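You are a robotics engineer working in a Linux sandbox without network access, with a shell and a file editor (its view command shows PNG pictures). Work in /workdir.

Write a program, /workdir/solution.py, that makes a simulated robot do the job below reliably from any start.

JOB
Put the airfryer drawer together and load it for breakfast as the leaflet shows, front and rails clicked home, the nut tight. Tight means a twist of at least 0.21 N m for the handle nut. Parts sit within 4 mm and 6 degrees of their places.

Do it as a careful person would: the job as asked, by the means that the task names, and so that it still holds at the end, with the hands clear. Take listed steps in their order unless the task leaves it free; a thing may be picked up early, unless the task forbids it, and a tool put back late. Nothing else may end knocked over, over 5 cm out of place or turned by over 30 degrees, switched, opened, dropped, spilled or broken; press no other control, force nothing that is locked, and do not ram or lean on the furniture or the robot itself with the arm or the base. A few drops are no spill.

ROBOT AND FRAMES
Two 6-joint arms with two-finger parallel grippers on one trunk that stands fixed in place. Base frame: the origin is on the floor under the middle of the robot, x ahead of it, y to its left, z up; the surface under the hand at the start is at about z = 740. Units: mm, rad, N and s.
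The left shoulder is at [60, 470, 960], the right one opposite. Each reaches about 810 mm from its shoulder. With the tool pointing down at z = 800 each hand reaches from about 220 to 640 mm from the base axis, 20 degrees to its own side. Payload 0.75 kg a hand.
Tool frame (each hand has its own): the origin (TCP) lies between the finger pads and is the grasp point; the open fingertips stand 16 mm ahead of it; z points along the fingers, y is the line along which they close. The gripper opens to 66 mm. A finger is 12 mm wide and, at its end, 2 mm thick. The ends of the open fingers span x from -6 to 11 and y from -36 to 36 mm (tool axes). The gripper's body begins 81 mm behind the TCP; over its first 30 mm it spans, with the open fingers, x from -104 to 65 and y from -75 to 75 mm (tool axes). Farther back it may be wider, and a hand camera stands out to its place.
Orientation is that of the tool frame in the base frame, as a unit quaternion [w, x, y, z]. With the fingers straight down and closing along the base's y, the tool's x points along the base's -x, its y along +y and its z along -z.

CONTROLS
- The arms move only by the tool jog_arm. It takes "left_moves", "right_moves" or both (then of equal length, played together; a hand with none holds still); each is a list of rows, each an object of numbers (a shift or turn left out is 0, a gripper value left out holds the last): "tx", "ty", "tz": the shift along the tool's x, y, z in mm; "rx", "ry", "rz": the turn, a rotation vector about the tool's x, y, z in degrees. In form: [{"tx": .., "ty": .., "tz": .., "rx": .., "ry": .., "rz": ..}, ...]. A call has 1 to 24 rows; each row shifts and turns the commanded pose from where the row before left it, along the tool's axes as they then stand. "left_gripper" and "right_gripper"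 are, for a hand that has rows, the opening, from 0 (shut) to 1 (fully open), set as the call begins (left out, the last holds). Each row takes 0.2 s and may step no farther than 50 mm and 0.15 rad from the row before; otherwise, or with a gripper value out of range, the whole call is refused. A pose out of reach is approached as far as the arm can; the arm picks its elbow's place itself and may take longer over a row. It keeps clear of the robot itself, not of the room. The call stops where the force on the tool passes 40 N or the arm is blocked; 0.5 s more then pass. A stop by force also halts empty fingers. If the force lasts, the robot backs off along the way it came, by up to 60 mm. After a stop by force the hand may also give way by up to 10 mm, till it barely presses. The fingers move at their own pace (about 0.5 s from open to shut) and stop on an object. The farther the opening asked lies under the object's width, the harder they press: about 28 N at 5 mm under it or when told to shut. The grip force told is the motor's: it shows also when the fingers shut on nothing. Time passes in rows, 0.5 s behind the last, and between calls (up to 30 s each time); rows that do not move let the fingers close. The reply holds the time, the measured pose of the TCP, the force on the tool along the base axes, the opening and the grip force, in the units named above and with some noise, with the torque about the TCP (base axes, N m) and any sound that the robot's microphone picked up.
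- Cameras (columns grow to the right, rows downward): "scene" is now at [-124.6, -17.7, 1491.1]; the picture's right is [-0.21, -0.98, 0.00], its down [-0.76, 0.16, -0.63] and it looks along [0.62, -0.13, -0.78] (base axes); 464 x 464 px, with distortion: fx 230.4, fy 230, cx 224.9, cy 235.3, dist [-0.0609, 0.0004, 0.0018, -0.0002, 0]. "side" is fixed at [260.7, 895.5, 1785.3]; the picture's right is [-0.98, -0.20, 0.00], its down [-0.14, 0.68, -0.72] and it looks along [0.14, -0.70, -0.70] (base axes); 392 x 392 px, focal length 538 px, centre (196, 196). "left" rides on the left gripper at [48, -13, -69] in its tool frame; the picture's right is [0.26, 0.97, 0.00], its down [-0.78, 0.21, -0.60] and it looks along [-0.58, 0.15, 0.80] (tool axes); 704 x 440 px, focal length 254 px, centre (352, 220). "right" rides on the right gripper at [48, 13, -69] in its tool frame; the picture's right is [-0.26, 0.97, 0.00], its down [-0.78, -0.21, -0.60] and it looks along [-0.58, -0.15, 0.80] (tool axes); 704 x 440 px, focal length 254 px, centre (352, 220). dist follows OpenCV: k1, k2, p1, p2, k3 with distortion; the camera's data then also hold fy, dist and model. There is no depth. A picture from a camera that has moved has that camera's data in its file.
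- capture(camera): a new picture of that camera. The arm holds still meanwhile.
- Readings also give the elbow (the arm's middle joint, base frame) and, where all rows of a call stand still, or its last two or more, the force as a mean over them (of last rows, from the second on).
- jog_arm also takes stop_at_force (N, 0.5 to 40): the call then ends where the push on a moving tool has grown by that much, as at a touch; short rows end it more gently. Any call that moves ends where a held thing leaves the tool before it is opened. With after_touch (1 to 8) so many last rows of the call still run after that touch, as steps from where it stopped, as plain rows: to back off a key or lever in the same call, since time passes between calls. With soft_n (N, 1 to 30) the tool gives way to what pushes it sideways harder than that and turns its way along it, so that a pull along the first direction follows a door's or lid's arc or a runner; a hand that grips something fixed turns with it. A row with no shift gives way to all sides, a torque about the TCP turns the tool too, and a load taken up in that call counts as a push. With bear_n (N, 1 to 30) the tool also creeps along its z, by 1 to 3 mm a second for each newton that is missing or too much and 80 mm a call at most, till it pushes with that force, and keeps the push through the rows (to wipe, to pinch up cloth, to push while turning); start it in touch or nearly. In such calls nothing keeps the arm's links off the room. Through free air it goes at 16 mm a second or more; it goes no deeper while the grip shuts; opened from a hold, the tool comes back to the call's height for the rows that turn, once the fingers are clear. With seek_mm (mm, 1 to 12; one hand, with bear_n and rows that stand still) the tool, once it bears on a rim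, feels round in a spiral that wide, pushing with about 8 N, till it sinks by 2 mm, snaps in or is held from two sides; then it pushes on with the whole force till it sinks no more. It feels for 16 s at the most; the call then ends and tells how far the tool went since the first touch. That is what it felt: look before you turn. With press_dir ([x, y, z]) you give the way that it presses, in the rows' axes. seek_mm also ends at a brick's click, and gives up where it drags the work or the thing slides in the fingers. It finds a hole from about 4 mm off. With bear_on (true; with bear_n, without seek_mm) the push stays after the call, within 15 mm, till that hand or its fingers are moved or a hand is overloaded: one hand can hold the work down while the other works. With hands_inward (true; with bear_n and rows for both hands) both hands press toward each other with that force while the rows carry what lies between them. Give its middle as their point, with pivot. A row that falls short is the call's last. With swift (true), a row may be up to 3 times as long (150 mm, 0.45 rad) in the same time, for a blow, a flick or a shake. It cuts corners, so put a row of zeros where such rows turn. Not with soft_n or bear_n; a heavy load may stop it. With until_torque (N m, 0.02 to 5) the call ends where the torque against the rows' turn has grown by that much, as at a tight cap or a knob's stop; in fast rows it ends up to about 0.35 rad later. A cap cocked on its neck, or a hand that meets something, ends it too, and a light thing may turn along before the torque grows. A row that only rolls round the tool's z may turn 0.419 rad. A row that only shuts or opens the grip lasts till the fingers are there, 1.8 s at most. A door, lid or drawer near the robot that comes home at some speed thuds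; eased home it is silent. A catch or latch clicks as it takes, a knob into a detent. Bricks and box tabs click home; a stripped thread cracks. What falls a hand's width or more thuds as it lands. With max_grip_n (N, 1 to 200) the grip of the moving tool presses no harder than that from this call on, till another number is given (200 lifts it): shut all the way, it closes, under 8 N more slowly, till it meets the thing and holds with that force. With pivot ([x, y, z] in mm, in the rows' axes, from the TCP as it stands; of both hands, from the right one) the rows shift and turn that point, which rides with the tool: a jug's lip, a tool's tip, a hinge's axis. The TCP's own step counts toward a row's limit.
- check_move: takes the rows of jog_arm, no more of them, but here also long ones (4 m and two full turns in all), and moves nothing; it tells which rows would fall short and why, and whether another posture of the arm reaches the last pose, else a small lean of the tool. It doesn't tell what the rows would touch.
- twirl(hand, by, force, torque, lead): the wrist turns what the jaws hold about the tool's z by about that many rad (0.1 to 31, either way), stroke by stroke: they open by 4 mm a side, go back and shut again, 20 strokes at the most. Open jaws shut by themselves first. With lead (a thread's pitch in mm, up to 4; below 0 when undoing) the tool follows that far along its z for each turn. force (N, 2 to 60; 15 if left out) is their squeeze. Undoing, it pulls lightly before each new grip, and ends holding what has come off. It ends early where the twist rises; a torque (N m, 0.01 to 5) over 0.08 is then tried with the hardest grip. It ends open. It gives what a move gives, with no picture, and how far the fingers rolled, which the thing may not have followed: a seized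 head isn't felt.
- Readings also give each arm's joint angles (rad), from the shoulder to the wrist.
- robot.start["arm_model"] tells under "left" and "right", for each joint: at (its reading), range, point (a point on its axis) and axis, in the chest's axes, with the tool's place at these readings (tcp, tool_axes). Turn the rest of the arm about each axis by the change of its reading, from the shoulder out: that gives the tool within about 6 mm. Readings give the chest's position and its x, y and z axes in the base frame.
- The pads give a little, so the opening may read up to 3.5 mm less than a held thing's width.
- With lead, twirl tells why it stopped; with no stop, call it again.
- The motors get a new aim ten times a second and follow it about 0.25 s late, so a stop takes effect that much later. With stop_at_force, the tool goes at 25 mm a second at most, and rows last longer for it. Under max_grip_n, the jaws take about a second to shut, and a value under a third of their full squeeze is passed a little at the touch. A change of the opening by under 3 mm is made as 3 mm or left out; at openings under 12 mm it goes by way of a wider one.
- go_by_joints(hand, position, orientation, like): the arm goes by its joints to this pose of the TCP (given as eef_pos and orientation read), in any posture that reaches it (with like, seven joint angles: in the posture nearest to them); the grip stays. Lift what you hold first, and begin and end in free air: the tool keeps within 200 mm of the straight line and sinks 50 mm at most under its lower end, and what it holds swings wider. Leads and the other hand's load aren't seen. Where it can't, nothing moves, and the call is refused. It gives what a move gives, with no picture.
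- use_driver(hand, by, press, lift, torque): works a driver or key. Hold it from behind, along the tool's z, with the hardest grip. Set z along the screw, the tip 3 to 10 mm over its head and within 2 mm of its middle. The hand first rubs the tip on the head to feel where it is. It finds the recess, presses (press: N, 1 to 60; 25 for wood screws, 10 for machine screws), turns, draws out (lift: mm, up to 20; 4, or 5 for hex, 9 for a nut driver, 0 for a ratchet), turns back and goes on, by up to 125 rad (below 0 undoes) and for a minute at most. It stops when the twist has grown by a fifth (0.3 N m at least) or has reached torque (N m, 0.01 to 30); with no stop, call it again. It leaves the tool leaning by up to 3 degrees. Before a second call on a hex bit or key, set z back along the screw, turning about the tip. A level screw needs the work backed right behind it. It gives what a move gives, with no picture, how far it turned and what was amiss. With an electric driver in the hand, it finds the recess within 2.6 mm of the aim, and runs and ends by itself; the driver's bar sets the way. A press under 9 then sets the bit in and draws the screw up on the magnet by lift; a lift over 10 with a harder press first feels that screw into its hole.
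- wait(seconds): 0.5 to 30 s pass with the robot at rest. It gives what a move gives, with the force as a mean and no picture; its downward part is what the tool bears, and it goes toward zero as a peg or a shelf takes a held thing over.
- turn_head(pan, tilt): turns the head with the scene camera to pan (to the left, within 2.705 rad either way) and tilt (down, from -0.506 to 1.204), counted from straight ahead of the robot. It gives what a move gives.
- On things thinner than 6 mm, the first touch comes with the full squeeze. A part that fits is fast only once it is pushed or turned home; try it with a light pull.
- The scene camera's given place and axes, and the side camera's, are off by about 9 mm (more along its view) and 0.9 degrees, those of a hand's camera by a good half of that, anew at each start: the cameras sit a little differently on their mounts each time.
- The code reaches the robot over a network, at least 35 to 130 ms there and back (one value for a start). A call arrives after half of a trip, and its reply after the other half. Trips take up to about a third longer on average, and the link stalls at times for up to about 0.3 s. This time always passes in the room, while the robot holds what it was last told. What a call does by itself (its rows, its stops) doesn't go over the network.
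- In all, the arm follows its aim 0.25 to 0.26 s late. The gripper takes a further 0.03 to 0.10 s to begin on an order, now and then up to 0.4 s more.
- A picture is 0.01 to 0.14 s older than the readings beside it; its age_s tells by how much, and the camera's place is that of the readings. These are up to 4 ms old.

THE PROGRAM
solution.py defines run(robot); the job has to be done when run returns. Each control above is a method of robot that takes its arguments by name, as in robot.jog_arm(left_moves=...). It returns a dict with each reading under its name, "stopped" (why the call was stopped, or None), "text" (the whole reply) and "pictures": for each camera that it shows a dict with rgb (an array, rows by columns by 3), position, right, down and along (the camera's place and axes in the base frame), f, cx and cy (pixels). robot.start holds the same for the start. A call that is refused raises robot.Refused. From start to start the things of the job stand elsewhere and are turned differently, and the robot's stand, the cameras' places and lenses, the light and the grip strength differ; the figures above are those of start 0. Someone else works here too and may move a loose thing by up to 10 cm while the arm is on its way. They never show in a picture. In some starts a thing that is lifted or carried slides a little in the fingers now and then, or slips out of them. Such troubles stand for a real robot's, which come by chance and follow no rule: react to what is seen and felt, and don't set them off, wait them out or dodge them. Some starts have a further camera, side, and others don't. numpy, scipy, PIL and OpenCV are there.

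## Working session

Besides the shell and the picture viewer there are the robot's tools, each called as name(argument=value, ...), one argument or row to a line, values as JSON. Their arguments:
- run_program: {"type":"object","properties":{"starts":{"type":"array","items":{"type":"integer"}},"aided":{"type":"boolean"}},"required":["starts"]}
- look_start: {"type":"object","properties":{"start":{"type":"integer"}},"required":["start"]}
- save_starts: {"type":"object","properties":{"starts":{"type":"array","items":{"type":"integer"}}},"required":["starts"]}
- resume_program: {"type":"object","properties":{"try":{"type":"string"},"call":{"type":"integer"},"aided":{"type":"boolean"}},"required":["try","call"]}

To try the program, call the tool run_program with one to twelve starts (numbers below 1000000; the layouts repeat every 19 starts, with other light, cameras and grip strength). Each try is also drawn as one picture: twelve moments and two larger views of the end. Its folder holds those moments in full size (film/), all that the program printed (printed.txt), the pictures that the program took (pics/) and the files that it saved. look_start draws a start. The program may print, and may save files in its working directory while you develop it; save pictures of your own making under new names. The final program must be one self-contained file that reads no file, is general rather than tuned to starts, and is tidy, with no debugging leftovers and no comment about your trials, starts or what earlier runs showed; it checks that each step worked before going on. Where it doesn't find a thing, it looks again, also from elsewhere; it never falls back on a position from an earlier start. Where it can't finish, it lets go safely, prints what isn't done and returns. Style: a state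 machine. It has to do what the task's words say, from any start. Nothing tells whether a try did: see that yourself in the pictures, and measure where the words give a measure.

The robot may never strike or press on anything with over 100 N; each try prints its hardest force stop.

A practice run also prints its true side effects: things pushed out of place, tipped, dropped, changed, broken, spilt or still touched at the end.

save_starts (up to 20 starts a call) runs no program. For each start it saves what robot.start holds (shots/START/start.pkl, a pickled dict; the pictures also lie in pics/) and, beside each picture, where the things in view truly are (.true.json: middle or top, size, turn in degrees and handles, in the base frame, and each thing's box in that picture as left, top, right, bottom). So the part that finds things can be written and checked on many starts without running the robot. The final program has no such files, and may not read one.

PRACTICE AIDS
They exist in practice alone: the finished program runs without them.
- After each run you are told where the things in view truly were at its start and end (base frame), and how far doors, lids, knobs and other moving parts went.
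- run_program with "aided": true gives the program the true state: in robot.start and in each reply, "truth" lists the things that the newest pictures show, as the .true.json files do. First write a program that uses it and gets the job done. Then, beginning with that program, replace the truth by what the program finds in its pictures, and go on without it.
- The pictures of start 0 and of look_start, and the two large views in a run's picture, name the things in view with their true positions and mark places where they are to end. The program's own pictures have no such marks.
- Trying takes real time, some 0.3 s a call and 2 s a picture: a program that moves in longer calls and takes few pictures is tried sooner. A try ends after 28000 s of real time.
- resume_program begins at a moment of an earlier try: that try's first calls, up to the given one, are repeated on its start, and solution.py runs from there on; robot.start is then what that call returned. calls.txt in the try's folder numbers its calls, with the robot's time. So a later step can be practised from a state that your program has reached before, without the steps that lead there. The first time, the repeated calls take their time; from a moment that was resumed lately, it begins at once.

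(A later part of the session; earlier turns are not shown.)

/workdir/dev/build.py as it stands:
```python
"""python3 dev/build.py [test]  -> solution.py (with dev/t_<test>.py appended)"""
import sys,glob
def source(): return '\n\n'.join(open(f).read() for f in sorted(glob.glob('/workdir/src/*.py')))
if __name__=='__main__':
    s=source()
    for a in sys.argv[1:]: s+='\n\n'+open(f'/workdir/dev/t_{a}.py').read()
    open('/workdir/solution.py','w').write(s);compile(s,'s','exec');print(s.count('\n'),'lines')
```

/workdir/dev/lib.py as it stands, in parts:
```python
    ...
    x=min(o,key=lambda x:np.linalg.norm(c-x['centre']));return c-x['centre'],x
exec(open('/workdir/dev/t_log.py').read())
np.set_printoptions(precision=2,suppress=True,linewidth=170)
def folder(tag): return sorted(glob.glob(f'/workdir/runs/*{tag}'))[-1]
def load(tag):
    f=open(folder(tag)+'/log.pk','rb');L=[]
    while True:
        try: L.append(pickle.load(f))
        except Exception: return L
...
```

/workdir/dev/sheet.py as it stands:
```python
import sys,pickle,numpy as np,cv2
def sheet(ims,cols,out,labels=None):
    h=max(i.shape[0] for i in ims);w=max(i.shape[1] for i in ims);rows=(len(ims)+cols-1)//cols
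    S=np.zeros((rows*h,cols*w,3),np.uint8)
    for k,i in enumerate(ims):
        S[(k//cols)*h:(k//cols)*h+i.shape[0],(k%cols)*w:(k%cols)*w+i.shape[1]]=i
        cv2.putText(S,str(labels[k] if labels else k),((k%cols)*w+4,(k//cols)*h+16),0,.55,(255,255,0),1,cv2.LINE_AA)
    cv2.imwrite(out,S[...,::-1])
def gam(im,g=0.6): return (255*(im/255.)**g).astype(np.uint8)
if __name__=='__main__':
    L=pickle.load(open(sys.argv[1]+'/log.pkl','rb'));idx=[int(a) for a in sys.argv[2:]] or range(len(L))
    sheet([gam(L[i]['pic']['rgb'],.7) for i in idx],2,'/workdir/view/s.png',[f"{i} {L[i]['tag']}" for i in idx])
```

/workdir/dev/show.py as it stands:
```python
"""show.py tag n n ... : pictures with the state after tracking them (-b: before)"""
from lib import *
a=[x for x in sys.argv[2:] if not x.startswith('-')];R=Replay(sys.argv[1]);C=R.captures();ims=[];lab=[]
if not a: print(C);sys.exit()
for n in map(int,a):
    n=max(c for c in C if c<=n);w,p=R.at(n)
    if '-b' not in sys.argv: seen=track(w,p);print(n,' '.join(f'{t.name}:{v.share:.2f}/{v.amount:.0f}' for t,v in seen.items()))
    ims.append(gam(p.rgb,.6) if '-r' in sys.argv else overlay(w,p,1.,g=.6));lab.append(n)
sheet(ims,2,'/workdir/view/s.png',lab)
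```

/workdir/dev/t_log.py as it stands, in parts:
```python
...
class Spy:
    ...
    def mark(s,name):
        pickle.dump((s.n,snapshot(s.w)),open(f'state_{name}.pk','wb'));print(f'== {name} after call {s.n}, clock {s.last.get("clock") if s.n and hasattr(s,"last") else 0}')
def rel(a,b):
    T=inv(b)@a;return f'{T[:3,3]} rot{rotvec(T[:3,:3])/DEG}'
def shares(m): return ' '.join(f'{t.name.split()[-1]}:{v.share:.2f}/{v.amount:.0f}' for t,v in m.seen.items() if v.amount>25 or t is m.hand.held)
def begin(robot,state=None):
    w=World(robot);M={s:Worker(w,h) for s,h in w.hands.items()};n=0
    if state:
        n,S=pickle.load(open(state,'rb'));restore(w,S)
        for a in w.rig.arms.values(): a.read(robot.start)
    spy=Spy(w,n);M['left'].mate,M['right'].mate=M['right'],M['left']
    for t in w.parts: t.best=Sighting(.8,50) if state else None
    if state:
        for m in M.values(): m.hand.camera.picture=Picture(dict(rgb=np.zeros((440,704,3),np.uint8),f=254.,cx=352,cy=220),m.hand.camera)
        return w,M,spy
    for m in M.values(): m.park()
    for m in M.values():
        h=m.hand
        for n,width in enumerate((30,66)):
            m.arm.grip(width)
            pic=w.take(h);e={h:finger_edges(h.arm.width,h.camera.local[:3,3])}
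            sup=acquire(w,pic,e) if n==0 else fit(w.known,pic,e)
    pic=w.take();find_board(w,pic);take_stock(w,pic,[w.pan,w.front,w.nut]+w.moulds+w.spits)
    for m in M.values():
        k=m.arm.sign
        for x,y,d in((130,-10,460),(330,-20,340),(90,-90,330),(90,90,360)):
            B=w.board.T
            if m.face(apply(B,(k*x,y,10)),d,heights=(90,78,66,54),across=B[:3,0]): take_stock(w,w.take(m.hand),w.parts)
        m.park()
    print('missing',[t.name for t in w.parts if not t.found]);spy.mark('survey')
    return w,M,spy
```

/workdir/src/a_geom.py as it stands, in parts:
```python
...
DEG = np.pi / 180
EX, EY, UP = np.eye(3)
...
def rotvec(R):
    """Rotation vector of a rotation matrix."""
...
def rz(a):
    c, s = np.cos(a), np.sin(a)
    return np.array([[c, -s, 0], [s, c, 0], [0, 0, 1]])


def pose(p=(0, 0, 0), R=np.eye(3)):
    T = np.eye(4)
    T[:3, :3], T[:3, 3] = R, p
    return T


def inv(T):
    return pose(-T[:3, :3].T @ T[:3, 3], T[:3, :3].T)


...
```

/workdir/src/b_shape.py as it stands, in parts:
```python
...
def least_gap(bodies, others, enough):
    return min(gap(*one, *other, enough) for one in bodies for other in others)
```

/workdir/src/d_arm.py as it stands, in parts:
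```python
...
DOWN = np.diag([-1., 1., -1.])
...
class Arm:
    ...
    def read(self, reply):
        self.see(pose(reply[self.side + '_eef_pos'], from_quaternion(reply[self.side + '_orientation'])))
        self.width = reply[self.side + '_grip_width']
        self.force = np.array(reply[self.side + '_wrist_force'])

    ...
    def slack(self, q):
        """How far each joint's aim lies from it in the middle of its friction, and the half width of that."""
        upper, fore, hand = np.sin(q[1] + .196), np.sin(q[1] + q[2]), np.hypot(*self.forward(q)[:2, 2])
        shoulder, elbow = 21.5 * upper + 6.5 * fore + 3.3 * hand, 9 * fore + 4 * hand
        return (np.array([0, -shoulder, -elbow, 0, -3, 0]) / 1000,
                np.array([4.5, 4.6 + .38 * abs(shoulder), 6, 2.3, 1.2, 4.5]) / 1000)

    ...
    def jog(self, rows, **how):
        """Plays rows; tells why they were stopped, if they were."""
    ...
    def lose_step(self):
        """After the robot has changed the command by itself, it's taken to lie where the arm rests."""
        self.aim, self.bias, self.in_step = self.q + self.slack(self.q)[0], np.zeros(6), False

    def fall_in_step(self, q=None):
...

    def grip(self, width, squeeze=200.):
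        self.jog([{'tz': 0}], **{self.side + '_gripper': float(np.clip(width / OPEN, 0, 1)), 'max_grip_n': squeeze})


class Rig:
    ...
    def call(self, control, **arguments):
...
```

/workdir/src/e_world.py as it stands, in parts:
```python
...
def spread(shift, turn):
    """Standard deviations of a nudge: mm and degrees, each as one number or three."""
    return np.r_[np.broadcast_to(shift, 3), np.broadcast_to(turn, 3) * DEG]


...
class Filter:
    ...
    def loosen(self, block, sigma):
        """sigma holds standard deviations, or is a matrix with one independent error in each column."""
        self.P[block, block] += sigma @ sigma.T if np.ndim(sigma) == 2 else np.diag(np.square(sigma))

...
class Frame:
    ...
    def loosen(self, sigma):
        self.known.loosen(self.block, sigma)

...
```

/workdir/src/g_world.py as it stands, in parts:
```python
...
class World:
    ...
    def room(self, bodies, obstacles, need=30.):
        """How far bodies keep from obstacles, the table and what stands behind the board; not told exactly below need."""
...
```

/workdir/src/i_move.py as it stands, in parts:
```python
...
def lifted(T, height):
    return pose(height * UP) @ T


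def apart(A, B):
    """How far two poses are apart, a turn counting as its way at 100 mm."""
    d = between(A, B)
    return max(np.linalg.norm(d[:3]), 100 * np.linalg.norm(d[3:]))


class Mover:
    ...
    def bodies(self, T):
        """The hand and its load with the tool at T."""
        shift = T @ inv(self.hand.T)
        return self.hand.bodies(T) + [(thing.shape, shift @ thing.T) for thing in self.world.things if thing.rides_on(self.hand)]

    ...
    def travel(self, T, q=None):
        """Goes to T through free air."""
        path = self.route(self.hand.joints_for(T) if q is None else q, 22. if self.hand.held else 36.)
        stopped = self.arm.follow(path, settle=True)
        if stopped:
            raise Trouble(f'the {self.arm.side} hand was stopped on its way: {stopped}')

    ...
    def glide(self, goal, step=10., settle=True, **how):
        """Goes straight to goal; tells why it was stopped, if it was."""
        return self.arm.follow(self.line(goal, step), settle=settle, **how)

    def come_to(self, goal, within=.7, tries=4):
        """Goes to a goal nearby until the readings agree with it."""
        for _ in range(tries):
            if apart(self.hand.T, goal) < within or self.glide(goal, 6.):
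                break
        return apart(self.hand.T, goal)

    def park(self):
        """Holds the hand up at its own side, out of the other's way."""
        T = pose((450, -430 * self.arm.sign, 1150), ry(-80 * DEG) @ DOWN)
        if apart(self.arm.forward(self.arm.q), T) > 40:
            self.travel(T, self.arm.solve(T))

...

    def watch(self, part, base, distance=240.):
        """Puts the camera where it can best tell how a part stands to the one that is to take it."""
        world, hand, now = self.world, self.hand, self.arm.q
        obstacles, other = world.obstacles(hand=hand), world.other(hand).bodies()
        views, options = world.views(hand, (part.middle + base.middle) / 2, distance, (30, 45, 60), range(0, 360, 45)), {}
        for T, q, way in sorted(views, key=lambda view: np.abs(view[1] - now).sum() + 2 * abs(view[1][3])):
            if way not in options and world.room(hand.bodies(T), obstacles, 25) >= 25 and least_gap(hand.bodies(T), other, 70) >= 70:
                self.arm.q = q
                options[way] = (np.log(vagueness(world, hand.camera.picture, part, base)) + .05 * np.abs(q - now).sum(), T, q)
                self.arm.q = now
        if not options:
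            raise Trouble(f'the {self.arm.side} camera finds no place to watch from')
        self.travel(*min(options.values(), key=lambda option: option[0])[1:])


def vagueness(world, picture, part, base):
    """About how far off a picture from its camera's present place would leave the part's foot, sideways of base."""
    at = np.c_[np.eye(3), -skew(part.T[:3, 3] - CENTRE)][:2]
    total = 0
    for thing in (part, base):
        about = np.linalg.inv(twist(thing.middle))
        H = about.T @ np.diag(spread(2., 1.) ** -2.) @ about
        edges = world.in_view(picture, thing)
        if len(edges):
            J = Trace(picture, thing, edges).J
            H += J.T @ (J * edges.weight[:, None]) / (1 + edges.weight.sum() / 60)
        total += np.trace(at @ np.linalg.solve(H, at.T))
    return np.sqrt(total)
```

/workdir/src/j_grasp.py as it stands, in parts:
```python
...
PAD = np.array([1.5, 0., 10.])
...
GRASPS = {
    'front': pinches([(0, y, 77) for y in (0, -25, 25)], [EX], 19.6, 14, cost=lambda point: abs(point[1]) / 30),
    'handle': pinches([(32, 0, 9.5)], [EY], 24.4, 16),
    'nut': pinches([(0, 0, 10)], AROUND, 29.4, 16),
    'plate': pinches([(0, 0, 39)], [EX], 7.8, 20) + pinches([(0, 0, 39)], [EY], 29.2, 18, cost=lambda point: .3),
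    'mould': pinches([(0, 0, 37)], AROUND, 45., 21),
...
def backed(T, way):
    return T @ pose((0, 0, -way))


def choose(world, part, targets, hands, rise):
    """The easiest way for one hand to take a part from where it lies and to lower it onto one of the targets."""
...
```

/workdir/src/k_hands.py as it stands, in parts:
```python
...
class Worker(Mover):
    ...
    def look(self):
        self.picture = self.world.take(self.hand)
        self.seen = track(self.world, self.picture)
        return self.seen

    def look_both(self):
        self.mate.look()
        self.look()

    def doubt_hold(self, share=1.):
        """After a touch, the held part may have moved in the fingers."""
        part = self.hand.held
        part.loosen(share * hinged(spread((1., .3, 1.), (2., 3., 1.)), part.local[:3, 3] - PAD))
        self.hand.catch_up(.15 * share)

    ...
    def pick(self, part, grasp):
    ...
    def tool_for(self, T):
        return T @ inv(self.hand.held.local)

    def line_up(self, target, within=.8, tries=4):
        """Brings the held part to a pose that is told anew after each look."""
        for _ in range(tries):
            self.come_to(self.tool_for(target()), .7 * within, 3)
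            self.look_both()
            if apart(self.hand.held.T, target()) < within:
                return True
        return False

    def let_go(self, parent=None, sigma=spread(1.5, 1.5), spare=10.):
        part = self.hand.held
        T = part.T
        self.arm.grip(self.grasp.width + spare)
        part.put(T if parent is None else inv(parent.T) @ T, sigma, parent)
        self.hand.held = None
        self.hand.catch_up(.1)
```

```bash
cd /workdir/dev; python3 -c "
from lib import *
np.set_printoptions(precision=1,suppress=True,linewidth=170)
L=pickle.load(open(folder('start0')+'/servo.pk','rb'))
for k,(q0,q,r,aim0,aim,b,(sag,band),e) in enumerate(L):
    if k%36<27 or 1: print(k%3,'want',(q-q0)[:3]*1e3,'got',(r-q0)*1e3,'bias',b[:3]*1e3,'err %.1f'%np.linalg.norm(e))
print(band*1e3)" | awk 'NR<=12 || (NR>=19 && NR<=33) || NR>=58'
```

```text
0 want [ 3.8  2.6 -6.8] got [ 3.9 -1.1 -0.3 -0.3 -3.1  2. ] bias [ 2.3 -4.9 -8.1] err 1.1
1 want [-0.1  2.3 -4.2] got [-0.  -0.4 -3.5 -0.   3.9  0. ] bias [  2.2  -3.8 -10.1] err 1.4
2 want [-0.   4.5 -3.6] got [ 0.7  4.5 -9.3 -1.4 -1.4  1.1] bias [  2.2  -3.  -10.4] err 2.5
0 want [ 3.7 -7.7 17.3] got [ 4.8 -5.7 11.9  1.3 -0.1  2.4] bias [ 1.9 -3.  -7. ] err 1.7
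1 want [-1.6 -2.   5.4] got [-0.4 -0.4  2.3 -0.7  0.8 -0.2] bias [ 1.3 -4.2 -3.8] err 0.8
2 want [-0.9 -1.3  2.5] got [-0.1 -0.5 -0.3  0.3  5.2 -0.2] bias [ 0.9 -4.7 -1.9] err 0.7
0 want [-3.8  4.3 -4.9] got [-4.8  2.7 -1.9 -0.8  2.  -0.6] bias [ 0.7 -5.  -1.1] err 1.4
1 want [ 1.4  2.6 -4.5] got [-0.1  5.  -5.2  1.   2.  -0.4] bias [ 1.3 -4.  -2. ] err 1.1
2 want [ 1.  -1.4 -0.9] got [-0.4 -1.3  1.4  0.5 -7.3 -0.6] bias [ 1.8 -5.4 -1.6] err 1.2
0 want [-2.6 -2.5  0.3] got [-1.4 -1.1 -1.6 -0.8  5.5  0.9] bias [ 2.2 -5.5 -2.3] err 0.8
1 want [-0.9  1.3 -2.4] got [-0.7 -0.5 -3.   0.7  0.8 -0.9] bias [ 1.8 -5.9 -1.7] err 1.1
2 want [-0.5  2.1  0.1] got [ 1.   5.2 -1.2 -1.5  1.4  1.4] bias [ 1.8 -5.3 -1.3] err 1.2
0 want [ 0.1 -3.1  3.5] got [ 0.3 -0.4 -0.4 -0.8  3.5  0.6] bias [ 0.9 -5.9 -6.7] err 0.3
1 want [ 0.1 -1.   1.2] got [-0.5 -2.7  1.9  0.5 -6.4 -0.7] bias [ 0.9 -6.7 -5.5] err 1.3
2 want [ 0.5 -1.4  4.3] got [ 0.4 -0.1  5.7 -0.7 -2.9  0.5] bias [ 1.1 -5.7 -5.7] err 1.0
0 want [ 5.  -1.4 -8.2] got [ 6.1 -0.4 -2.1  0.5 -4.7 -0. ] bias [ 1.1 -6.1 -6.6] err 2.4
1 want [-1.3 -3.2 -2.5] got [ 0.  -0.1 -9.1 -1.4  3.   0.5] bias [  0.4  -6.4 -10.2] err 1.3
2 want [-0.8 -1.6  4.3] got [-1.2  0.   0.2 -0.8  2.4  1. ] bias [-0.  -7.3 -6.2] err 0.8
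0 want [ -5.4 -12.9  30.3] got [ -7.3 -11.3  25.1   2.7  -1.3  -4.2] bias [ 0.1 -7.8 -5. ] err 1.8
1 want [ 0.7 -2.1  6. ] got [-0.1 -5.   9.8 -0.7 -2.   0.1] bias [ 1.3 -8.8 -1.8] err 0.8
2 want [ 1.1  2.  -2.3] got [ 0.5  1.2 -0.5 -0.8  2.   0.7] bias [ 1.5 -7.  -4.1] err 1.0
0 want [  3.6  14.3 -26.2] got [  3.   11.8 -22.8   1.2   1.    0.7] bias [ 1.7 -6.7 -4.7] err 1.1
1 want [ 0.1  3.1 -4.3] got [ 0.   6.  -6.5  1.   2.3 -0.2] bias [ 2.1 -5.3 -6.7] err 0.7
2 want [-0.3 -1.8  0.5] got [ 0.3 -3.3  0.8 -1.3 -3.7  0.6] bias [ 2.1 -7.  -5.4] err 0.9
0 want [-10.5   9.4  -9.1] got [ -9.7  10.9 -11.1   0.3   4.7  -1.8] bias [ 1.9 -6.1 -5.5] err 0.6
1 want [-0.9  0.8 -1.7] got [-0.3  0.  -0.4  0.8 -2.4 -0.5] bias [ 1.5 -7.  -4.2] err 0.4
2 want [-0.9 -0.4  0.5] got [ 0.2  0.2 -0.3 -0.   0.1  0.2] bias [ 1.3 -6.8 -4.6] err 0.5
0 want [0.5 0.3 5.6] got [-1.   0.3  4.2  3.5 -5.3 -3.2] bias [ 1.3 -6.4 -3. ] err 1.8
1 want [ 0.7 -1.4  5. ] got [ 0.7 -0.1  3.9 -2.3  6.2  2.1] bias [ 1.7 -6.4 -2.1] err 1.3
2 want [ 0.4  0.4 -3.1] got [ 0.3  0.7 -1.8 -1.4 -3.3  3.1] bias [ 1.7 -6.8 -1.5] err 0.5
0 want [ 5.   5.9 -6.2] got [ 2.1  4.9 -2.4  0.1 -2.5 -2.2] bias [ 1.7 -6.8 -1.9] err 1.8
1 want [ 2.9  0.4 -2.2] got [ 4.1  0.8 -5.   3.4  1.6 -2. ] bias [ 3.5 -6.2 -4.1] err 1.4
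2 want [-2.   0.   1.7] got [-1.1  0.2 -0.7  1.6  0.6 -4.1] bias [ 2.7 -6.4 -2.5] err 1.2
0 want [ 0.6 -7.4 10.3] got [-0.8 -5.3  7.9 -3.   1.5  1. ] bias [ 2.5 -6.4 -1.7] err 1.3
1 want [ 2.1 -1.7  1.3] got [ 3.2 -1.2  3.4  4.4 -4.2 -3.6] bias [ 2.9 -7.7 -0.3] err 1.3
2 want [-2.1 -1.6  0.7] got [ 0.8  0.1 -2.  -0.4  6.2  1.2] bias [ 2.2 -7.8 -1.5] err 1.8
0 want [ -3.7  12.1 -13.1] got [-4.5  9.7 -9.3 -2.1 -1.   0.8] bias [ 1.3 -8.4 -0.7] err 1.1
1 want [ 1.3  2.2 -3.2] got [-0.1  0.9 -1.2 -0.7  0.2  2.4] bias [ 1.8 -6.9 -3. ] err 1.1
2 want [ 1.6  1.3 -2.2] got [ 1.  -0.1 -0.6 -0.7  0.6  1.4] bias [ 2.3 -6.5 -3.6] err 0.7
0 want [ 2.2 -2.1 -3.6] got [ 0.4 -0.1 -7.5  2.6  6.7 -2.8] bias [ 2.4 -6.1 -4.1] err 0.7
1 want [ 1.  -0.1 -0.6] got [ 0.6 -0.2  0.5  1.2 -7.7 -2.4] bias [ 3.  -6.7 -1.7] err 1.1
2 want [ 0.3 -2.1  4.1] got [ 0.  -1.3  1.9  3.   1.2 -5.8] bias [ 3.1 -6.7 -2.1] err 0.5
[ 4.5 12.4  6.   2.3  1.2  4.5]
```

```bash
cd /workdir; python3 - <<'E'
p='/workdir/src/d_arm.py';s=open(p).read()
s=s.replace('''        """After the robot has changed the command by itself, it's taken to lie where the arm rests."""
        self.aim, self.bias, self.in_step = self.q + self.slack(self.q)[0], np.zeros(6), False
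''','''        """A stop leaves the command at the measured pose."""
        self.aim, self.in_step = self.q, False
''')
s=s.replace('''    def grip(self''','''    def bear(self, force, way, rows=6, **how):
        """Lets the tool creep along a way in its own axes until it presses with force."""
        self.jog([{'tz': 0}] * rows, bear_n=force, press_dir=way.tolist(), **how)
        self.lose_step()

    def grip(self''')
open(p,'w').write(s)
p='/workdir/src/k_hands.py';s=open(p).read()
s=s.replace("def line_up(self, target, within=.8, tries=4):","def line_up(self, target, within=1.2, tries=3):").replace(".7 * within, 3)",".9 * within, 3)")
s+='''
    def bring_over(self, seat, entry, base):
        """Takes the held part to just above the height at which it first meets its seat."""
        part = self.hand.held
        self.travel(self.tool_for(lifted(seat(), entry + 22)))
        self.look()
        self.mate.watch(part, base)
        self.look_both()
        self.line_up(lambda: lifted(seat(), entry + 5))

    def seek(self, force, width):
        self.arm.bear(force, self.hand.T[:3, :3].T @ -UP, seek_mm=width)
        self.doubt_hold()

    def withdraw(self, way=60.):
        self.glide(backed(self.hand.T, way), 12.)
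'''
open(p,'w').write(s)
p='/workdir/src/i_move.py';s=open(p).read()
s=s.replace('''        for T, q, way in sorted(views, key=lambda view: np.abs(view[1] - now).sum() + 2 * abs(view[1][3])):''','''        views = [(T, q, way) for T, q, way in views if q[4] > .4 and abs(q[3]) < 1.9]
        for T, q, way in sorted(views, key=lambda view: np.abs(view[1] - now).sum() + 2 * abs(view[1][3])):''')
s=s.replace("spread(2., 1.) ** -2.","spread(4., 3.) ** -2.")
open(p,'w').write(s)
E
cat > dev/t_handle.py <<'E'
def run(robot):
    w,M,spy=begin(robot,'/workdir/runs/014_start0/state_down.pk')
    m=M['right'];h=m.hand;m.grasp=g=[g for g in GRASPS['front'] if g.tilt==0 and g.point[1]==0][0];m.arm.lose_step()
    m.let_go(w.pan);m.withdraw();m.look_both();print(shares(m.mate),shares(m),rel(w.front.T,w.pan.T));m.mate.park()
    seat=lambda:w.front.T@pose((26.4,0,44))
    cost,h,g,_=choose(w,w.handle,[seat()],w.hands.values(),45);print(cost,h.arm.side,g.tilt,g.point)
    m.pick(w.handle,g);print('width',m.arm.width,shares(m),rel(w.handle.T@g.T,h.T));spy.mark('held')
    m.bring_over(seat,31,w.front);print(shares(m.mate),'|',shares(m),rel(w.handle.T,seat()));spy.mark('over')
    m.glide(m.tool_for(lifted(seat(),31)),3.,settle=False);print(rel(w.handle.T,seat()))
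    m.seek(6,3);print(spy.last.get('the right tool went since the first touch'));m.look_both();print(shares(m.mate),'|',shares(m),rel(w.handle.T,seat()));spy.mark('down')
    m.let_go(w.front);m.withdraw();m.look_both();print(shares(m.mate),'|',shares(m),rel(w.handle.T,seat()));m.mate.park();spy.mark('handle')
    seat=lambda:w.front.T@pose((26.4,0,61.8))
    cost,h,g,tg=choose(w,w.nut,[seat()@t for t in w.nut.kind.twins],w.hands.values(),30);tw=inv(seat())@tg;print(cost,h.arm.side,g.tilt,rel(tg@g.T,w.front.T))
    m.pick(w.nut,g);print('width',m.arm.width,shares(m),rel(w.nut.T@g.T,h.T));spy.mark('nutheld')
    m.bring_over(lambda:seat()@tw,13,w.front);print(shares(m.mate),'|',shares(m),rel(w.nut.T,seat()@tw));spy.mark('nutover')
    m.glide(m.tool_for(lifted(seat()@tw,13)),3.,settle=False);print(rel(w.nut.T,seat()@tw))
    m.seek(6,3);print(spy.last.get('the right tool went since the first touch'));m.look_both();print(shares(m.mate),'|',shares(m),rel(w.nut.T,seat()@tw));spy.mark('nutdown')
E
python3 dev/build.py log handle
```

```text
1686 lines
```

resume_program(
  try="014_start0",
  call=93,
)

```text
start 0: the program crashed; ended at 218 s after 21 calls; force stops 0; side effects: fry handle is still touched; picture: runs/016_start0/film.png
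truly, at the start (base frame, mm): fryer pan middle [495.0, -111.0, 789.0], turned -90.0 degrees; drawer handle middle [365.0, -280.0, 757.0], turned -90.0 degrees; crisper plate middle [535.0, 117.0, 773.0], turned -19.0 degrees; teal egg mould middle [280.0, 211.0, 768.0], turned -127.0 degrees; orange egg mould middle [352.0, 76.0, 768.0], turned -170.0 degrees; orange egg mould middle [360.0, 167.0, 768.0], turned 88.0 degrees; teal egg mould middle [411.0, 311.0, 768.0], turned 70.0 degrees; sausage spit middle [436.0, -404.0, 763.0], turned -90.0 degrees; sausage spit middle [436.0, -444.0, 763.0], turned -90.0 degrees; sausage spit middle [436.0, -484.0, 763.0], turned -90.0 degrees; sausage spit middle [436.0, -524.0, 763.0], turned -90.0 degrees; drawer front middle [500.0, -304.0, 790.0], turned -90.0 degrees; handle nut middle [308.0, -280.0, 755.0], turned -90.0 degrees; notched rail middle [365.0, -100.0, 761.0], turned -90.0 degrees; notched rail middle [322.0, -116.0, 753.0], turned 82.0 degrees; white kitchen board middle [440.0, -120.0, 755.0], turned -90.0 degrees
truly, at the end (base frame, mm): fryer pan middle [495.0, -111.0, 789.0], turned -90.0 degrees; drawer handle middle [498.0, -261.0, 865.0], turned -90.0 degrees; crisper plate middle [535.0, 117.0, 773.0], turned -19.0 degrees; teal egg mould middle [280.0, 211.0, 768.0], turned -127.0 degrees; orange egg mould middle [352.0, 76.0, 768.0], turned -170.0 degrees; orange egg mould middle [360.0, 167.0, 768.0], turned 88.0 degrees; teal egg mould middle [411.0, 311.0, 768.0], turned 70.0 degrees; sausage spit middle [436.0, -404.0, 763.0], turned -90.0 degrees; sausage spit middle [436.0, -444.0, 763.0], turned -90.0 degrees; sausage spit middle [436.0, -484.0, 763.0], turned -90.0 degrees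; sausage spit middle [436.0, -524.0, 763.0], turned -90.0 degrees; drawer front middle [495.0, -221.0, 800.0], turned -90.0 degrees; handle nut middle [308.0, -280.0, 755.0], turned -90.0 degrees; notched rail middle [365.0, -100.0, 761.0], turned -90.0 degrees; notched rail middle [322.0, -116.0, 753.0], turned 82.0 degrees; white kitchen board middle [440.0, -120.0, 755.0], turned -90.0 degrees
board:0.85/28 pan:0.82/84 front:0.86/43 plate:0.75/31 spit:0.79/29 handle:0.80/32 rail:0.79/43 pan:0.83/31 front:0.80/76 spit:0.83/27 [108.1   0.2   9.8] rot[ 0.2 -0.4  0. ]
0.031043206125303213 right 0 [32.   0.   9.5]
width 23.8 nut:0.70/38 handle:0.80/102 rail:0.73/60 [-0.6  0.   0.6] rot[ 0.5  0.5 -0.1]
== held after call 112, clock None
Traceback (most recent call last):
  File "solution.py", line 1677, in run
    m.bring_over(seat,31,w.front);print(shares(m.mate),'|',shares(m),rel(w.handle.T,seat()));spy.mark('over')
    ~~~~~~~~~~~~^^^^^^^^^^^^^^^^^
  File "solution.py", line 1584, in bring_over
    self.mate.watch(part, base)
    ~~~~~~~~~~~~~~~^^^^^^^^^^^^
  File "solution.py", line 1419, in watch
    raise Trouble(f'the {self.arm.side} camera finds no place to watch from')
<run_path>.Trouble: the left camera finds no place to watch from
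```

```bash
cd /workdir; python3 - <<'E'
p='/workdir/src/i_move.py';s=open(p).read()
a=s.index("    def watch(");b=s.index("def vagueness")
s=s[:a]+'''    def watch(self, part, base):
        """Puts the camera where it can best tell how a part stands to the one that is to take it, if it can."""
        world, hand, now = self.world, self.hand, self.arm.q
        obstacles, other, options = world.obstacles(hand=hand), world.other(hand).bodies(), {}
        for distance in (230, 310, 400):
            views = world.views(hand, (part.middle + base.middle) / 2, distance, (28, 42, 58), range(0, 360, 45))
            for T, q, way in sorted(views, key=lambda view: np.abs(view[1] - now).sum() + 2 * abs(view[1][3])):
                if (way in options or q[4] < .3 or abs(q[3]) > 1.9 or world.room(hand.bodies(T), obstacles, 25) < 25
                        or least_gap(hand.bodies(T), other, 70) < 70):
                    continue
                self.arm.q = q
                options[way] = (np.log(vagueness(world, hand.camera.picture, part, base)) + .05 * np.abs(q - now).sum(), T, q)
                self.arm.q = now
            if len(options) > 5:
                break
        if options:
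            self.travel(*min(options.values(), key=lambda option: option[0])[1:])


'''+s[b:]
open(p,'w').write(s)
p='/workdir/dev/t_handle.py';s=open(p).read()
a=s.index("    w,M,spy");b=s.index("    m.bring_over(seat,31")
s=s[:a]+'''    w,M,spy=begin(robot,'/workdir/runs/016_start0/state_held.pk')
    m=M['right'];h=m.hand;m.grasp=g=[g for g in GRASPS['handle'] if g.tilt==0][0];seat=lambda:w.front.T@pose((26.4,0,44))
'''+s[b:]
open(p,'w').write(s)
E
python3 dev/build.py log handle
```

```text
1685 lines
```

resume_program(
  try="016_start0",
  call=112,
)

```text
start 0: the program ran to its end; ended at 313 s after 45 calls; force stops 0; side effects: fry nut is still touched; picture: runs/017_start0/film.png
truly, at the start (base frame, mm): fryer pan middle [495.0, -111.0, 789.0], turned -90.0 degrees; drawer handle middle [365.0, -280.0, 757.0], turned -90.0 degrees; crisper plate middle [535.0, 117.0, 773.0], turned -19.0 degrees; teal egg mould middle [280.0, 211.0, 768.0], turned -127.0 degrees; orange egg mould middle [352.0, 76.0, 768.0], turned -170.0 degrees; orange egg mould middle [360.0, 167.0, 768.0], turned 88.0 degrees; teal egg mould middle [411.0, 311.0, 768.0], turned 70.0 degrees; sausage spit middle [436.0, -404.0, 763.0], turned -90.0 degrees; sausage spit middle [436.0, -444.0, 763.0], turned -90.0 degrees; sausage spit middle [436.0, -484.0, 763.0], turned -90.0 degrees; sausage spit middle [436.0, -524.0, 763.0], turned -90.0 degrees; drawer front middle [500.0, -304.0, 790.0], turned -90.0 degrees; handle nut middle [308.0, -280.0, 755.0], turned -90.0 degrees; notched rail middle [365.0, -100.0, 761.0], turned -90.0 degrees; notched rail middle [322.0, -116.0, 753.0], turned 82.0 degrees; white kitchen board middle [440.0, -120.0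, 755.0], turned -90.0 degrees
truly, at the end (base frame, mm): fryer pan middle [495.0, -111.0, 789.0], turned -90.0 degrees; drawer handle middle [495.0, -267.0, 810.0], turned -89.0 degrees; crisper plate middle [535.0, 117.0, 773.0], turned -19.0 degrees; teal egg mould middle [280.0, 211.0, 768.0], turned -127.0 degrees; orange egg mould middle [352.0, 76.0, 768.0], turned -170.0 degrees; orange egg mould middle [360.0, 167.0, 768.0], turned 88.0 degrees; teal egg mould middle [411.0, 311.0, 768.0], turned 70.0 degrees; sausage spit middle [436.0, -404.0, 763.0], turned -90.0 degrees; sausage spit middle [436.0, -444.0, 763.0], turned -90.0 degrees; sausage spit middle [436.0, -484.0, 763.0], turned -90.0 degrees; sausage spit middle [436.0, -524.0, 763.0], turned -90.0 degrees; drawer front middle [495.0, -221.0, 800.0], turned -90.0 degrees; handle nut middle [495.0, -233.0, 835.0], turned -36.0 degrees; notched rail middle [365.0, -100.0, 761.0], turned -90.0 degrees; notched rail middle [322.0, -116.0, 753.0], turned 82.0 degrees; white kitchen board middle [440.0, -120.0, 755.0], turned -90.0 degrees
board:0.84/53 pan:0.83/63 front:0.84/35 plate:0.82/33 rail:0.82/26 | board:0.85/28 front:0.84/27 handle:0.80/101 [ 0.2  0.3 35.5] rot[0.  0.1 0.1]
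== over after call 121, clock None
[-0.  -0.7 32.5] rot[0.1 0.2 0.2]
[0.1, 0.1, -0.5]
board:0.84/47 pan:0.82/63 front:0.82/36 plate:0.81/33 rail:0.81/26 | front:0.74/52 handle:0.81/96 [-1.4  0.8  2. ] rot[ 0.5  1.2 -0.9]
== down after call 125, clock None
board:0.84/52 pan:0.82/63 front:0.85/37 plate:0.82/33 rail:0.81/26 | board:0.85/34 pan:0.79/33 front:0.81/74 handle:0.82/93 [-1.3 -0.7  3.4] rot[0.3 5.  0.8]
== handle after call 131, clock 261.6
0.04551775739383789 right 0 [24.9  0.3 81.8] rot[179.3 -15.7  -0. ]
width 28.0 board:0.86/28 front:0.68/28 nut:0.69/38 [ 0.4 -0.3  2.2] rot[ 0.  -2.6 -0. ]
== nutheld after call 143, clock None
pan:0.82/56 front:0.85/36 plate:0.79/58 | pan:0.79/37 front:0.72/81 nut:0.74/37 handle:0.80/61 rail:0.81/42 [-0.9 -0.3 17.9] rot[ 0.2 -0.  -0.1]
== nutover after call 153, clock None
[-1.1 -0.1 13.1] rot[-0.1  0.3 -0.2]
   [155] jog_arm: stopped in row 6 (right hand): it sank and bears again, or is held from two sides; the commanded pose is now the measured one 
[0.3, 2.0, -6.4]
pan:0.81/56 front:0.83/34 plate:0.80/58 | pan:0.81/38 front:0.75/86 nut:0.71/37 handle:0.80/62 rail:0.79/27 [0.9 0.4 7.5] rot[ 0.7 -1.6 -0.1]
== nutdown after call 157, clock None
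```

```bash
cd /workdir/dev; python3 show.py 017_start0 124 125 130 131 156 157 >/dev/null; cat ../runs/017_start0/calls.txt | tail -5
```

```text
153 302.1 s capture
154 303.3 s jog_arm
155 312.8 s jog_arm
156 312.8 s capture
157 313.1 s capture
```

View /workdir/view/s.png

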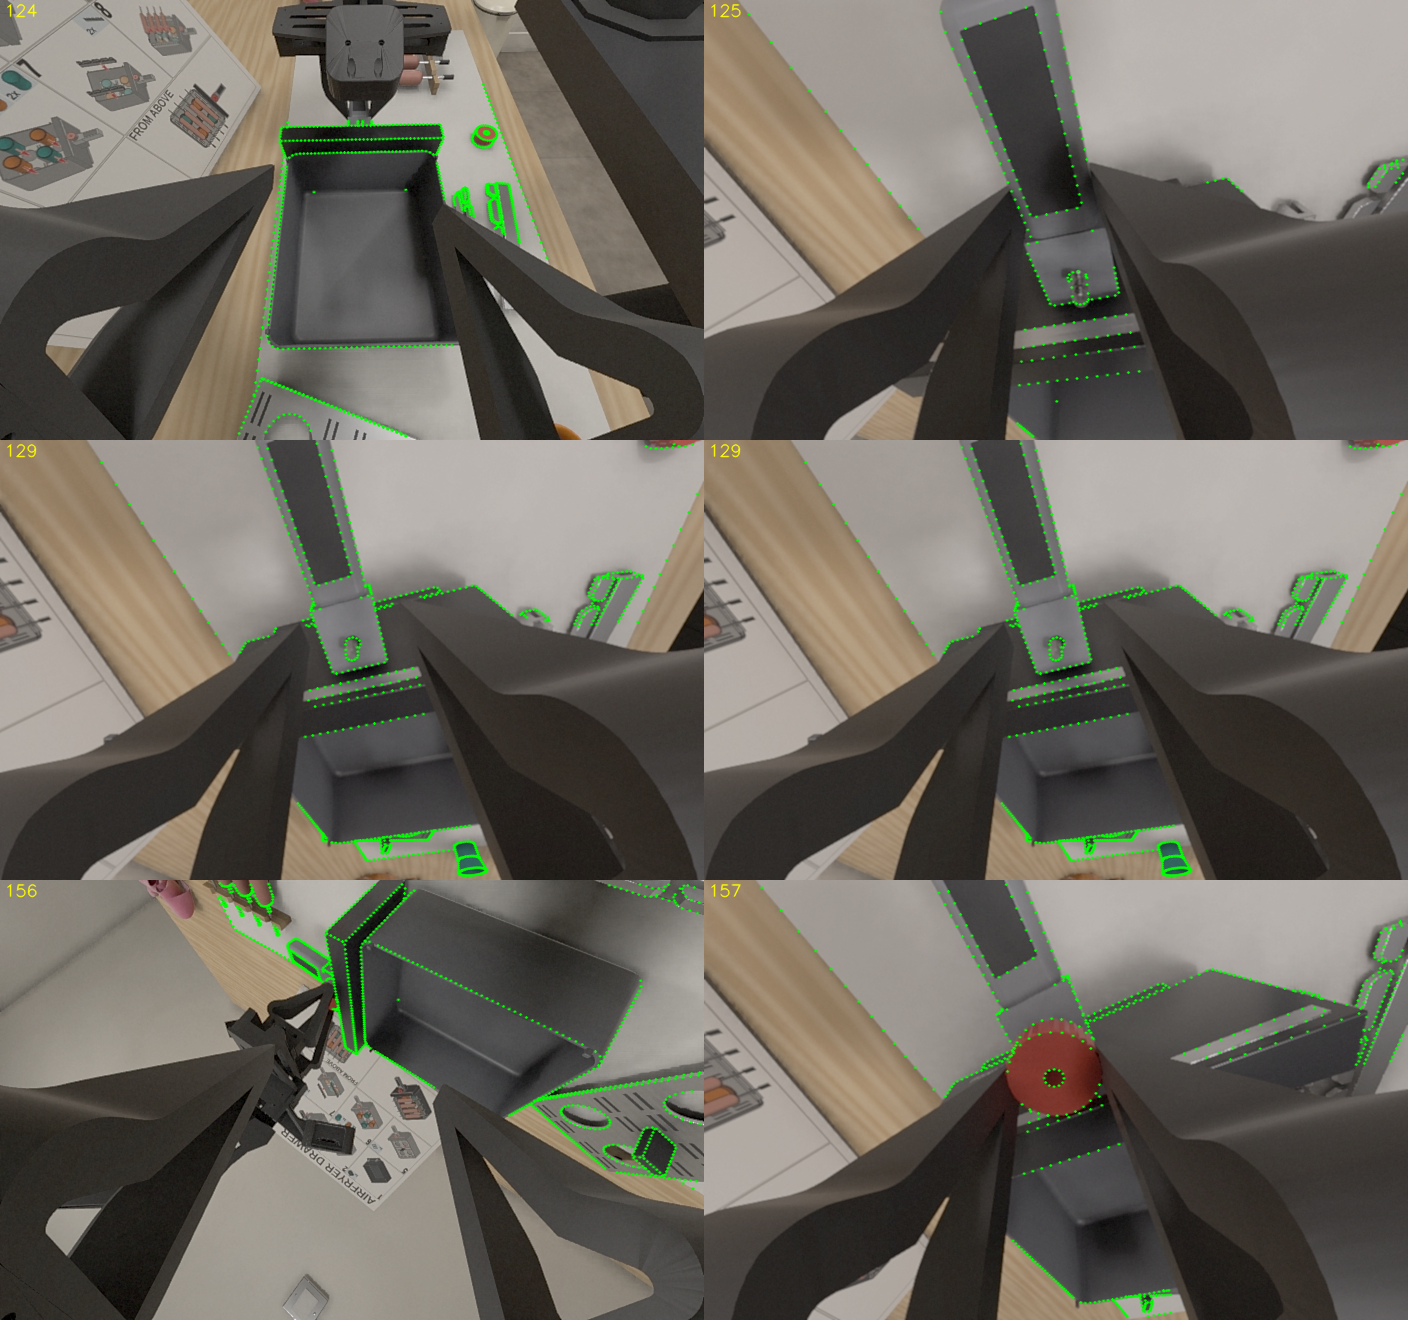

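```bash
cd /workdir; cat > dev/t_nut.py <<'E'
def run(robot):
    w,M,spy=begin(robot,'/workdir/runs/017_start0/state_nutdown.pk')
    m=M['right'];h=m.hand;m.arm.lose_step();print(m.arm.q, robot.start.get("right joints allow a turn about the tool's z of"))
    def tell(r):
        print({k:v for k,v in r.items() if not k.startswith(('left','chest','head','text','pictures','truth','right_elbow','right_ori'))})
        print([(t['name'],t['centre'],t['yaw']) for t in r['truth'] if t['name'] in('handle nut','drawer handle','fryer pan')] if 'truth' in r else '')
    for k in range(2):
        r=w.rig.call('twirl',hand='right',by=3.,force=15,torque=.3,lead=1.5);tell(r)
        tell(dict(truth=w.rig.call('capture',camera='right')['truth']))
E
python3 dev/build.py log nut
```

```text
1681 lines
```

resume_program(
  try="017_start0",
  call=157,
  aided=true,
)

```text
start 0: the program ran to its end; ended at 354 s after 4 calls; force stops 0; side effects: none; picture: runs/018_start0/film.png
truly, at the start (base frame, mm): fryer pan middle [495.0, -111.0, 789.0], turned -90.0 degrees; drawer handle middle [365.0, -280.0, 757.0], turned -90.0 degrees; crisper plate middle [535.0, 117.0, 773.0], turned -19.0 degrees; teal egg mould middle [280.0, 211.0, 768.0], turned -127.0 degrees; orange egg mould middle [352.0, 76.0, 768.0], turned -170.0 degrees; orange egg mould middle [360.0, 167.0, 768.0], turned 88.0 degrees; teal egg mould middle [411.0, 311.0, 768.0], turned 70.0 degrees; sausage spit middle [436.0, -404.0, 763.0], turned -90.0 degrees; sausage spit middle [436.0, -444.0, 763.0], turned -90.0 degrees; sausage spit middle [436.0, -484.0, 763.0], turned -90.0 degrees; sausage spit middle [436.0, -524.0, 763.0], turned -90.0 degrees; drawer front middle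 [500.0, -304.0, 790.0], turned -90.0 degrees; handle nut middle [308.0, -280.0, 755.0], turned -90.0 degrees; notched rail middle [365.0, -100.0, 761.0], turned -90.0 degrees; notched rail middle [322.0, -116.0, 753.0], turned 82.0 degrees; white kitchen board middle [440.0, -120.0, 755.0], turned -90.0 degrees
truly, at the end (base frame, mm): fryer pan middle [512.0, -98.0, 789.0], turned -85.0 degrees; drawer handle middle [526.0, -254.0, 810.0], turned -84.0 degrees; crisper plate middle [535.0, 118.0, 773.0], turned -19.0 degrees; teal egg mould middle [280.0, 211.0, 768.0], turned -127.0 degrees; orange egg mould middle [352.0, 76.0, 768.0], turned -170.0 degrees; orange egg mould middle [360.0, 167.0, 768.0], turned 88.0 degrees; teal egg mould middle [411.0, 311.0, 768.0], turned 70.0 degrees; sausage spit middle [437.0, -404.0, 763.0], turned -90.0 degrees; sausage spit middle [437.0, -444.0, 763.0], turned -90.0 degrees; sausage spit middle [437.0, -484.0, 763.0], turned -90.0 degrees; sausage spit middle [437.0, -524.0, 763.0], turned -90.0 degrees; drawer front middle [522.0, -207.0, 800.0], turned -85.0 degrees; handle nut middle [523.0, -219.0, 835.0], turned -5.0 degrees; notched rail middle [365.0, -100.0, 761.0], turned -90.0 degrees; notched rail middle [322.0, -116.0, 753.0], turned 82.0 degrees; white kitchen board middle [440.0, -120.0, 755.0], turned -90.0 degrees
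[ 0.5  0.6  1.3 -0.   1.2 -0.9] None
   [158] twirl: the twist at the wrist rose to the torque asked for 
{'stopped': 'the twist at the wrist rose to the torque asked for', 'clock': 325.6, 'right_eef_pos': [496.7, -239.7, 849.0], 'right_wrist_force': [3.0, -1.4, 2.3], 'right_mean force': [2.26, -0.86, 1.62], 'right_wrist_torque': [0.04, 0.22, -0.08], 'right_grip_width': 44.1, 'right_grip_force': 0.1, 'right_joint angles': [0.492, 0.642, 0.0, 1.325, -0.019, 1.227, -0.072], 'fingers rolled': 0.401, 'strokes': 2}
[('fryer pan', [497.0, -109.0, 789.0], -89.0), ('drawer handle', [499.0, -265.0, 810.0], -89.0), ('handle nut', [499.0, -230.0, 835.0], -43.0)]
{}
[('fryer pan', [497.0, -109.0, 789.0], -89.0), ('drawer handle', [499.0, -265.0, 810.0], -89.0), ('handle nut', [499.0, -230.0, 835.0], -43.0)]
   [160] twirl: the grip shut on nothing 
{'stopped': 'the grip shut on nothing', 'clock': 353.7, 'right_eef_pos': [487.5, -243.4, 850.7], 'right_wrist_force': [2.8, 1.3, 2.3], 'right_mean force': [3.15, 1.79, 1.5], 'right_wrist_torque': [-0.12, 0.0, 0.02], 'right_grip_width': 0.3, 'right_grip_force': 0.1, 'right_joint angles': [0.492, 0.602, 0.0, 1.391, -0.014, 1.192, 1.054], 'fingers rolled': 0.506, 'strokes': 1}
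[('fryer pan', [512.0, -98.0, 789.0], -85.0), ('drawer handle', [526.0, -254.0, 810.0], -84.0), ('handle nut', [523.0, -219.0, 835.0], -5.0)]
{}
[('fryer pan', [512.0, -98.0, 789.0], -85.0), ('drawer handle', [526.0, -254.0, 810.0], -84.0), ('handle nut', [523.0, -219.0, 835.0], -5.0)]
```

```bash
cd /workdir
cat > dev/t_nut.py <<'E'
def run(robot):
    w,M,spy=begin(robot,'/workdir/runs/017_start0/state_nutdown.pk')
    m=M['right'];h=m.hand;a=m.arm;a.lose_step()
    def tell(r): return ' '.join(f"{t['centre']}{t['yaw']:.0f}" for t in r['truth'] if t['name'] in('handle nut','drawer handle','fryer pan'))
    m.let_go(w.front,spare=7)
    def station(turn):
        T=w.front.T@pose((26.4,0,(inv(w.front.T)@w.nut.T)[2,3]+13),rz(0)@DOWN)@pose(R=rz(np.pi))@pose(-PAD*[0,0,1],rz(turn));return T
    print(rel(h.T,station(0)))
    th=14
    m.come_to(station(-th*DEG),.8);print(rel(h.T,station(0)))
    for k in range(70):
        r=w.rig.call('jog_arm',right_moves=[{'tz':0}]*4+[{'rz':th}]*2,right_gripper=0,max_grip_n=15,until_torque=.3);tq=r['right_wrist_torque'];wd=a.width;turned=rotvec(station(0)[:3,:3].T@h.T[:3,:3])[2]/DEG
        if r['stopped']: a.lose_step();print(r['text'][:200])
        r2=w.rig.call('jog_arm',right_moves=[{'tz':0}]*2+[{'rz':-(turned+th)/2 if r['stopped'] else -th}]*2,right_gripper=36/66)
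        if k%6==5 or r['stopped'] or k<3:
            w.pan.loosen(spread((2,2,.1),(.1,.1,1)));w.nut.loosen(spread((.2,.2,1),.5));w.handle.loosen(spread((.2,.2,.5),(.5,1,2)))
            m.look();print(k,tq,wd,'%.1f'%turned,tell(spy.last),rel(h.T,station(0)),'%.1f'%(inv(w.front.T)@w.nut.T)[2,3]);m.come_to(station(-th*DEG),1.)
            if r['stopped']: break
    spy.mark('turned')
E
python3 dev/build.py log nut
```

```text
1691 lines
```

resume_program(
  try="017_start0",
  call=157,
  aided=true,
)

```text
start 0: the program crashed; ended at 313 s after 0 calls; force stops 0; side effects: fry nut is still touched; picture: runs/019_start0/film.png
truly, at the start (base frame, mm): fryer pan middle [495.0, -111.0, 789.0], turned -90.0 degrees; drawer handle middle [365.0, -280.0, 757.0], turned -90.0 degrees; crisper plate middle [535.0, 117.0, 773.0], turned -19.0 degrees; teal egg mould middle [280.0, 211.0, 768.0], turned -127.0 degrees; orange egg mould middle [352.0, 76.0, 768.0], turned -170.0 degrees; orange egg mould middle [360.0, 167.0, 768.0], turned 88.0 degrees; teal egg mould middle [411.0, 311.0, 768.0], turned 70.0 degrees; sausage spit middle [436.0, -404.0, 763.0], turned -90.0 degrees; sausage spit middle [436.0, -444.0, 763.0], turned -90.0 degrees; sausage spit middle [436.0, -484.0, 763.0], turned -90.0 degrees; sausage spit middle [436.0, -524.0, 763.0], turned -90.0 degrees; drawer front middle [500.0, -304.0, 790.0], turned -90.0 degrees; handle nut middle [308.0, -280.0, 755.0], turned -90.0 degrees; notched rail middle [365.0, -100.0, 761.0], turned -90.0 degrees; notched rail middle [322.0, -116.0, 753.0], turned 82.0 degrees; white kitchen board middle [440.0, -120.0, 755.0], turned -90.0 degrees
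truly, at the end (base frame, mm): fryer pan middle [495.0, -111.0, 789.0], turned -90.0 degrees; drawer handle middle [495.0, -267.0, 810.0], turned -89.0 degrees; crisper plate middle [535.0, 117.0, 773.0], turned -19.0 degrees; teal egg mould middle [280.0, 211.0, 768.0], turned -127.0 degrees; orange egg mould middle [352.0, 76.0, 768.0], turned -170.0 degrees; orange egg mould middle [360.0, 167.0, 768.0], turned 88.0 degrees; teal egg mould middle [411.0, 311.0, 768.0], turned 70.0 degrees; sausage spit middle [436.0, -404.0, 763.0], turned -90.0 degrees; sausage spit middle [436.0, -444.0, 763.0], turned -90.0 degrees; sausage spit middle [436.0, -484.0, 763.0], turned -90.0 degrees; sausage spit middle [436.0, -524.0, 763.0], turned -90.0 degrees; drawer front middle [495.0, -221.0, 800.0], turned -90.0 degrees; handle nut middle [495.0, -233.0, 835.0], turned -36.0 degrees; notched rail middle [365.0, -100.0, 761.0], turned -90.0 degrees; notched rail middle [322.0, -116.0, 753.0], turned 82.0 degrees; white kitchen board middle [440.0, -120.0, 755.0], turned -90.0 degrees
Traceback (most recent call last):
  File "solution.py", line 1677, in run
    m.let_go(w.front,spare=7)
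    ~~~~~~~~^^^^^^^^^^^^^^^^^
  File "solution.py", line 1577, in let_go
    self.arm.grip(self.grasp.width + spare)
                  ^^^^^^^^^^^^^^^^
AttributeError: 'NoneType' object has no attribute 'width'
```

```bash
cd /workdir; python3 - <<'E'
p='/workdir/dev/t_log.py';s=open(p).read()
s=s.replace("        return w,M,spy\n    for m in M.values(): m.park()","""        for m in M.values():
            if m.hand.held: m.grasp=min(GRASPS[m.hand.held.kind.name],key=lambda g:apart(m.hand.held.T@g.T,m.hand.T))
        return w,M,spy
    for m in M.values(): m.park()""")
open(p,'w').write(s)
E
python3 dev/build.py log nut
```

```text
1693 lines
```

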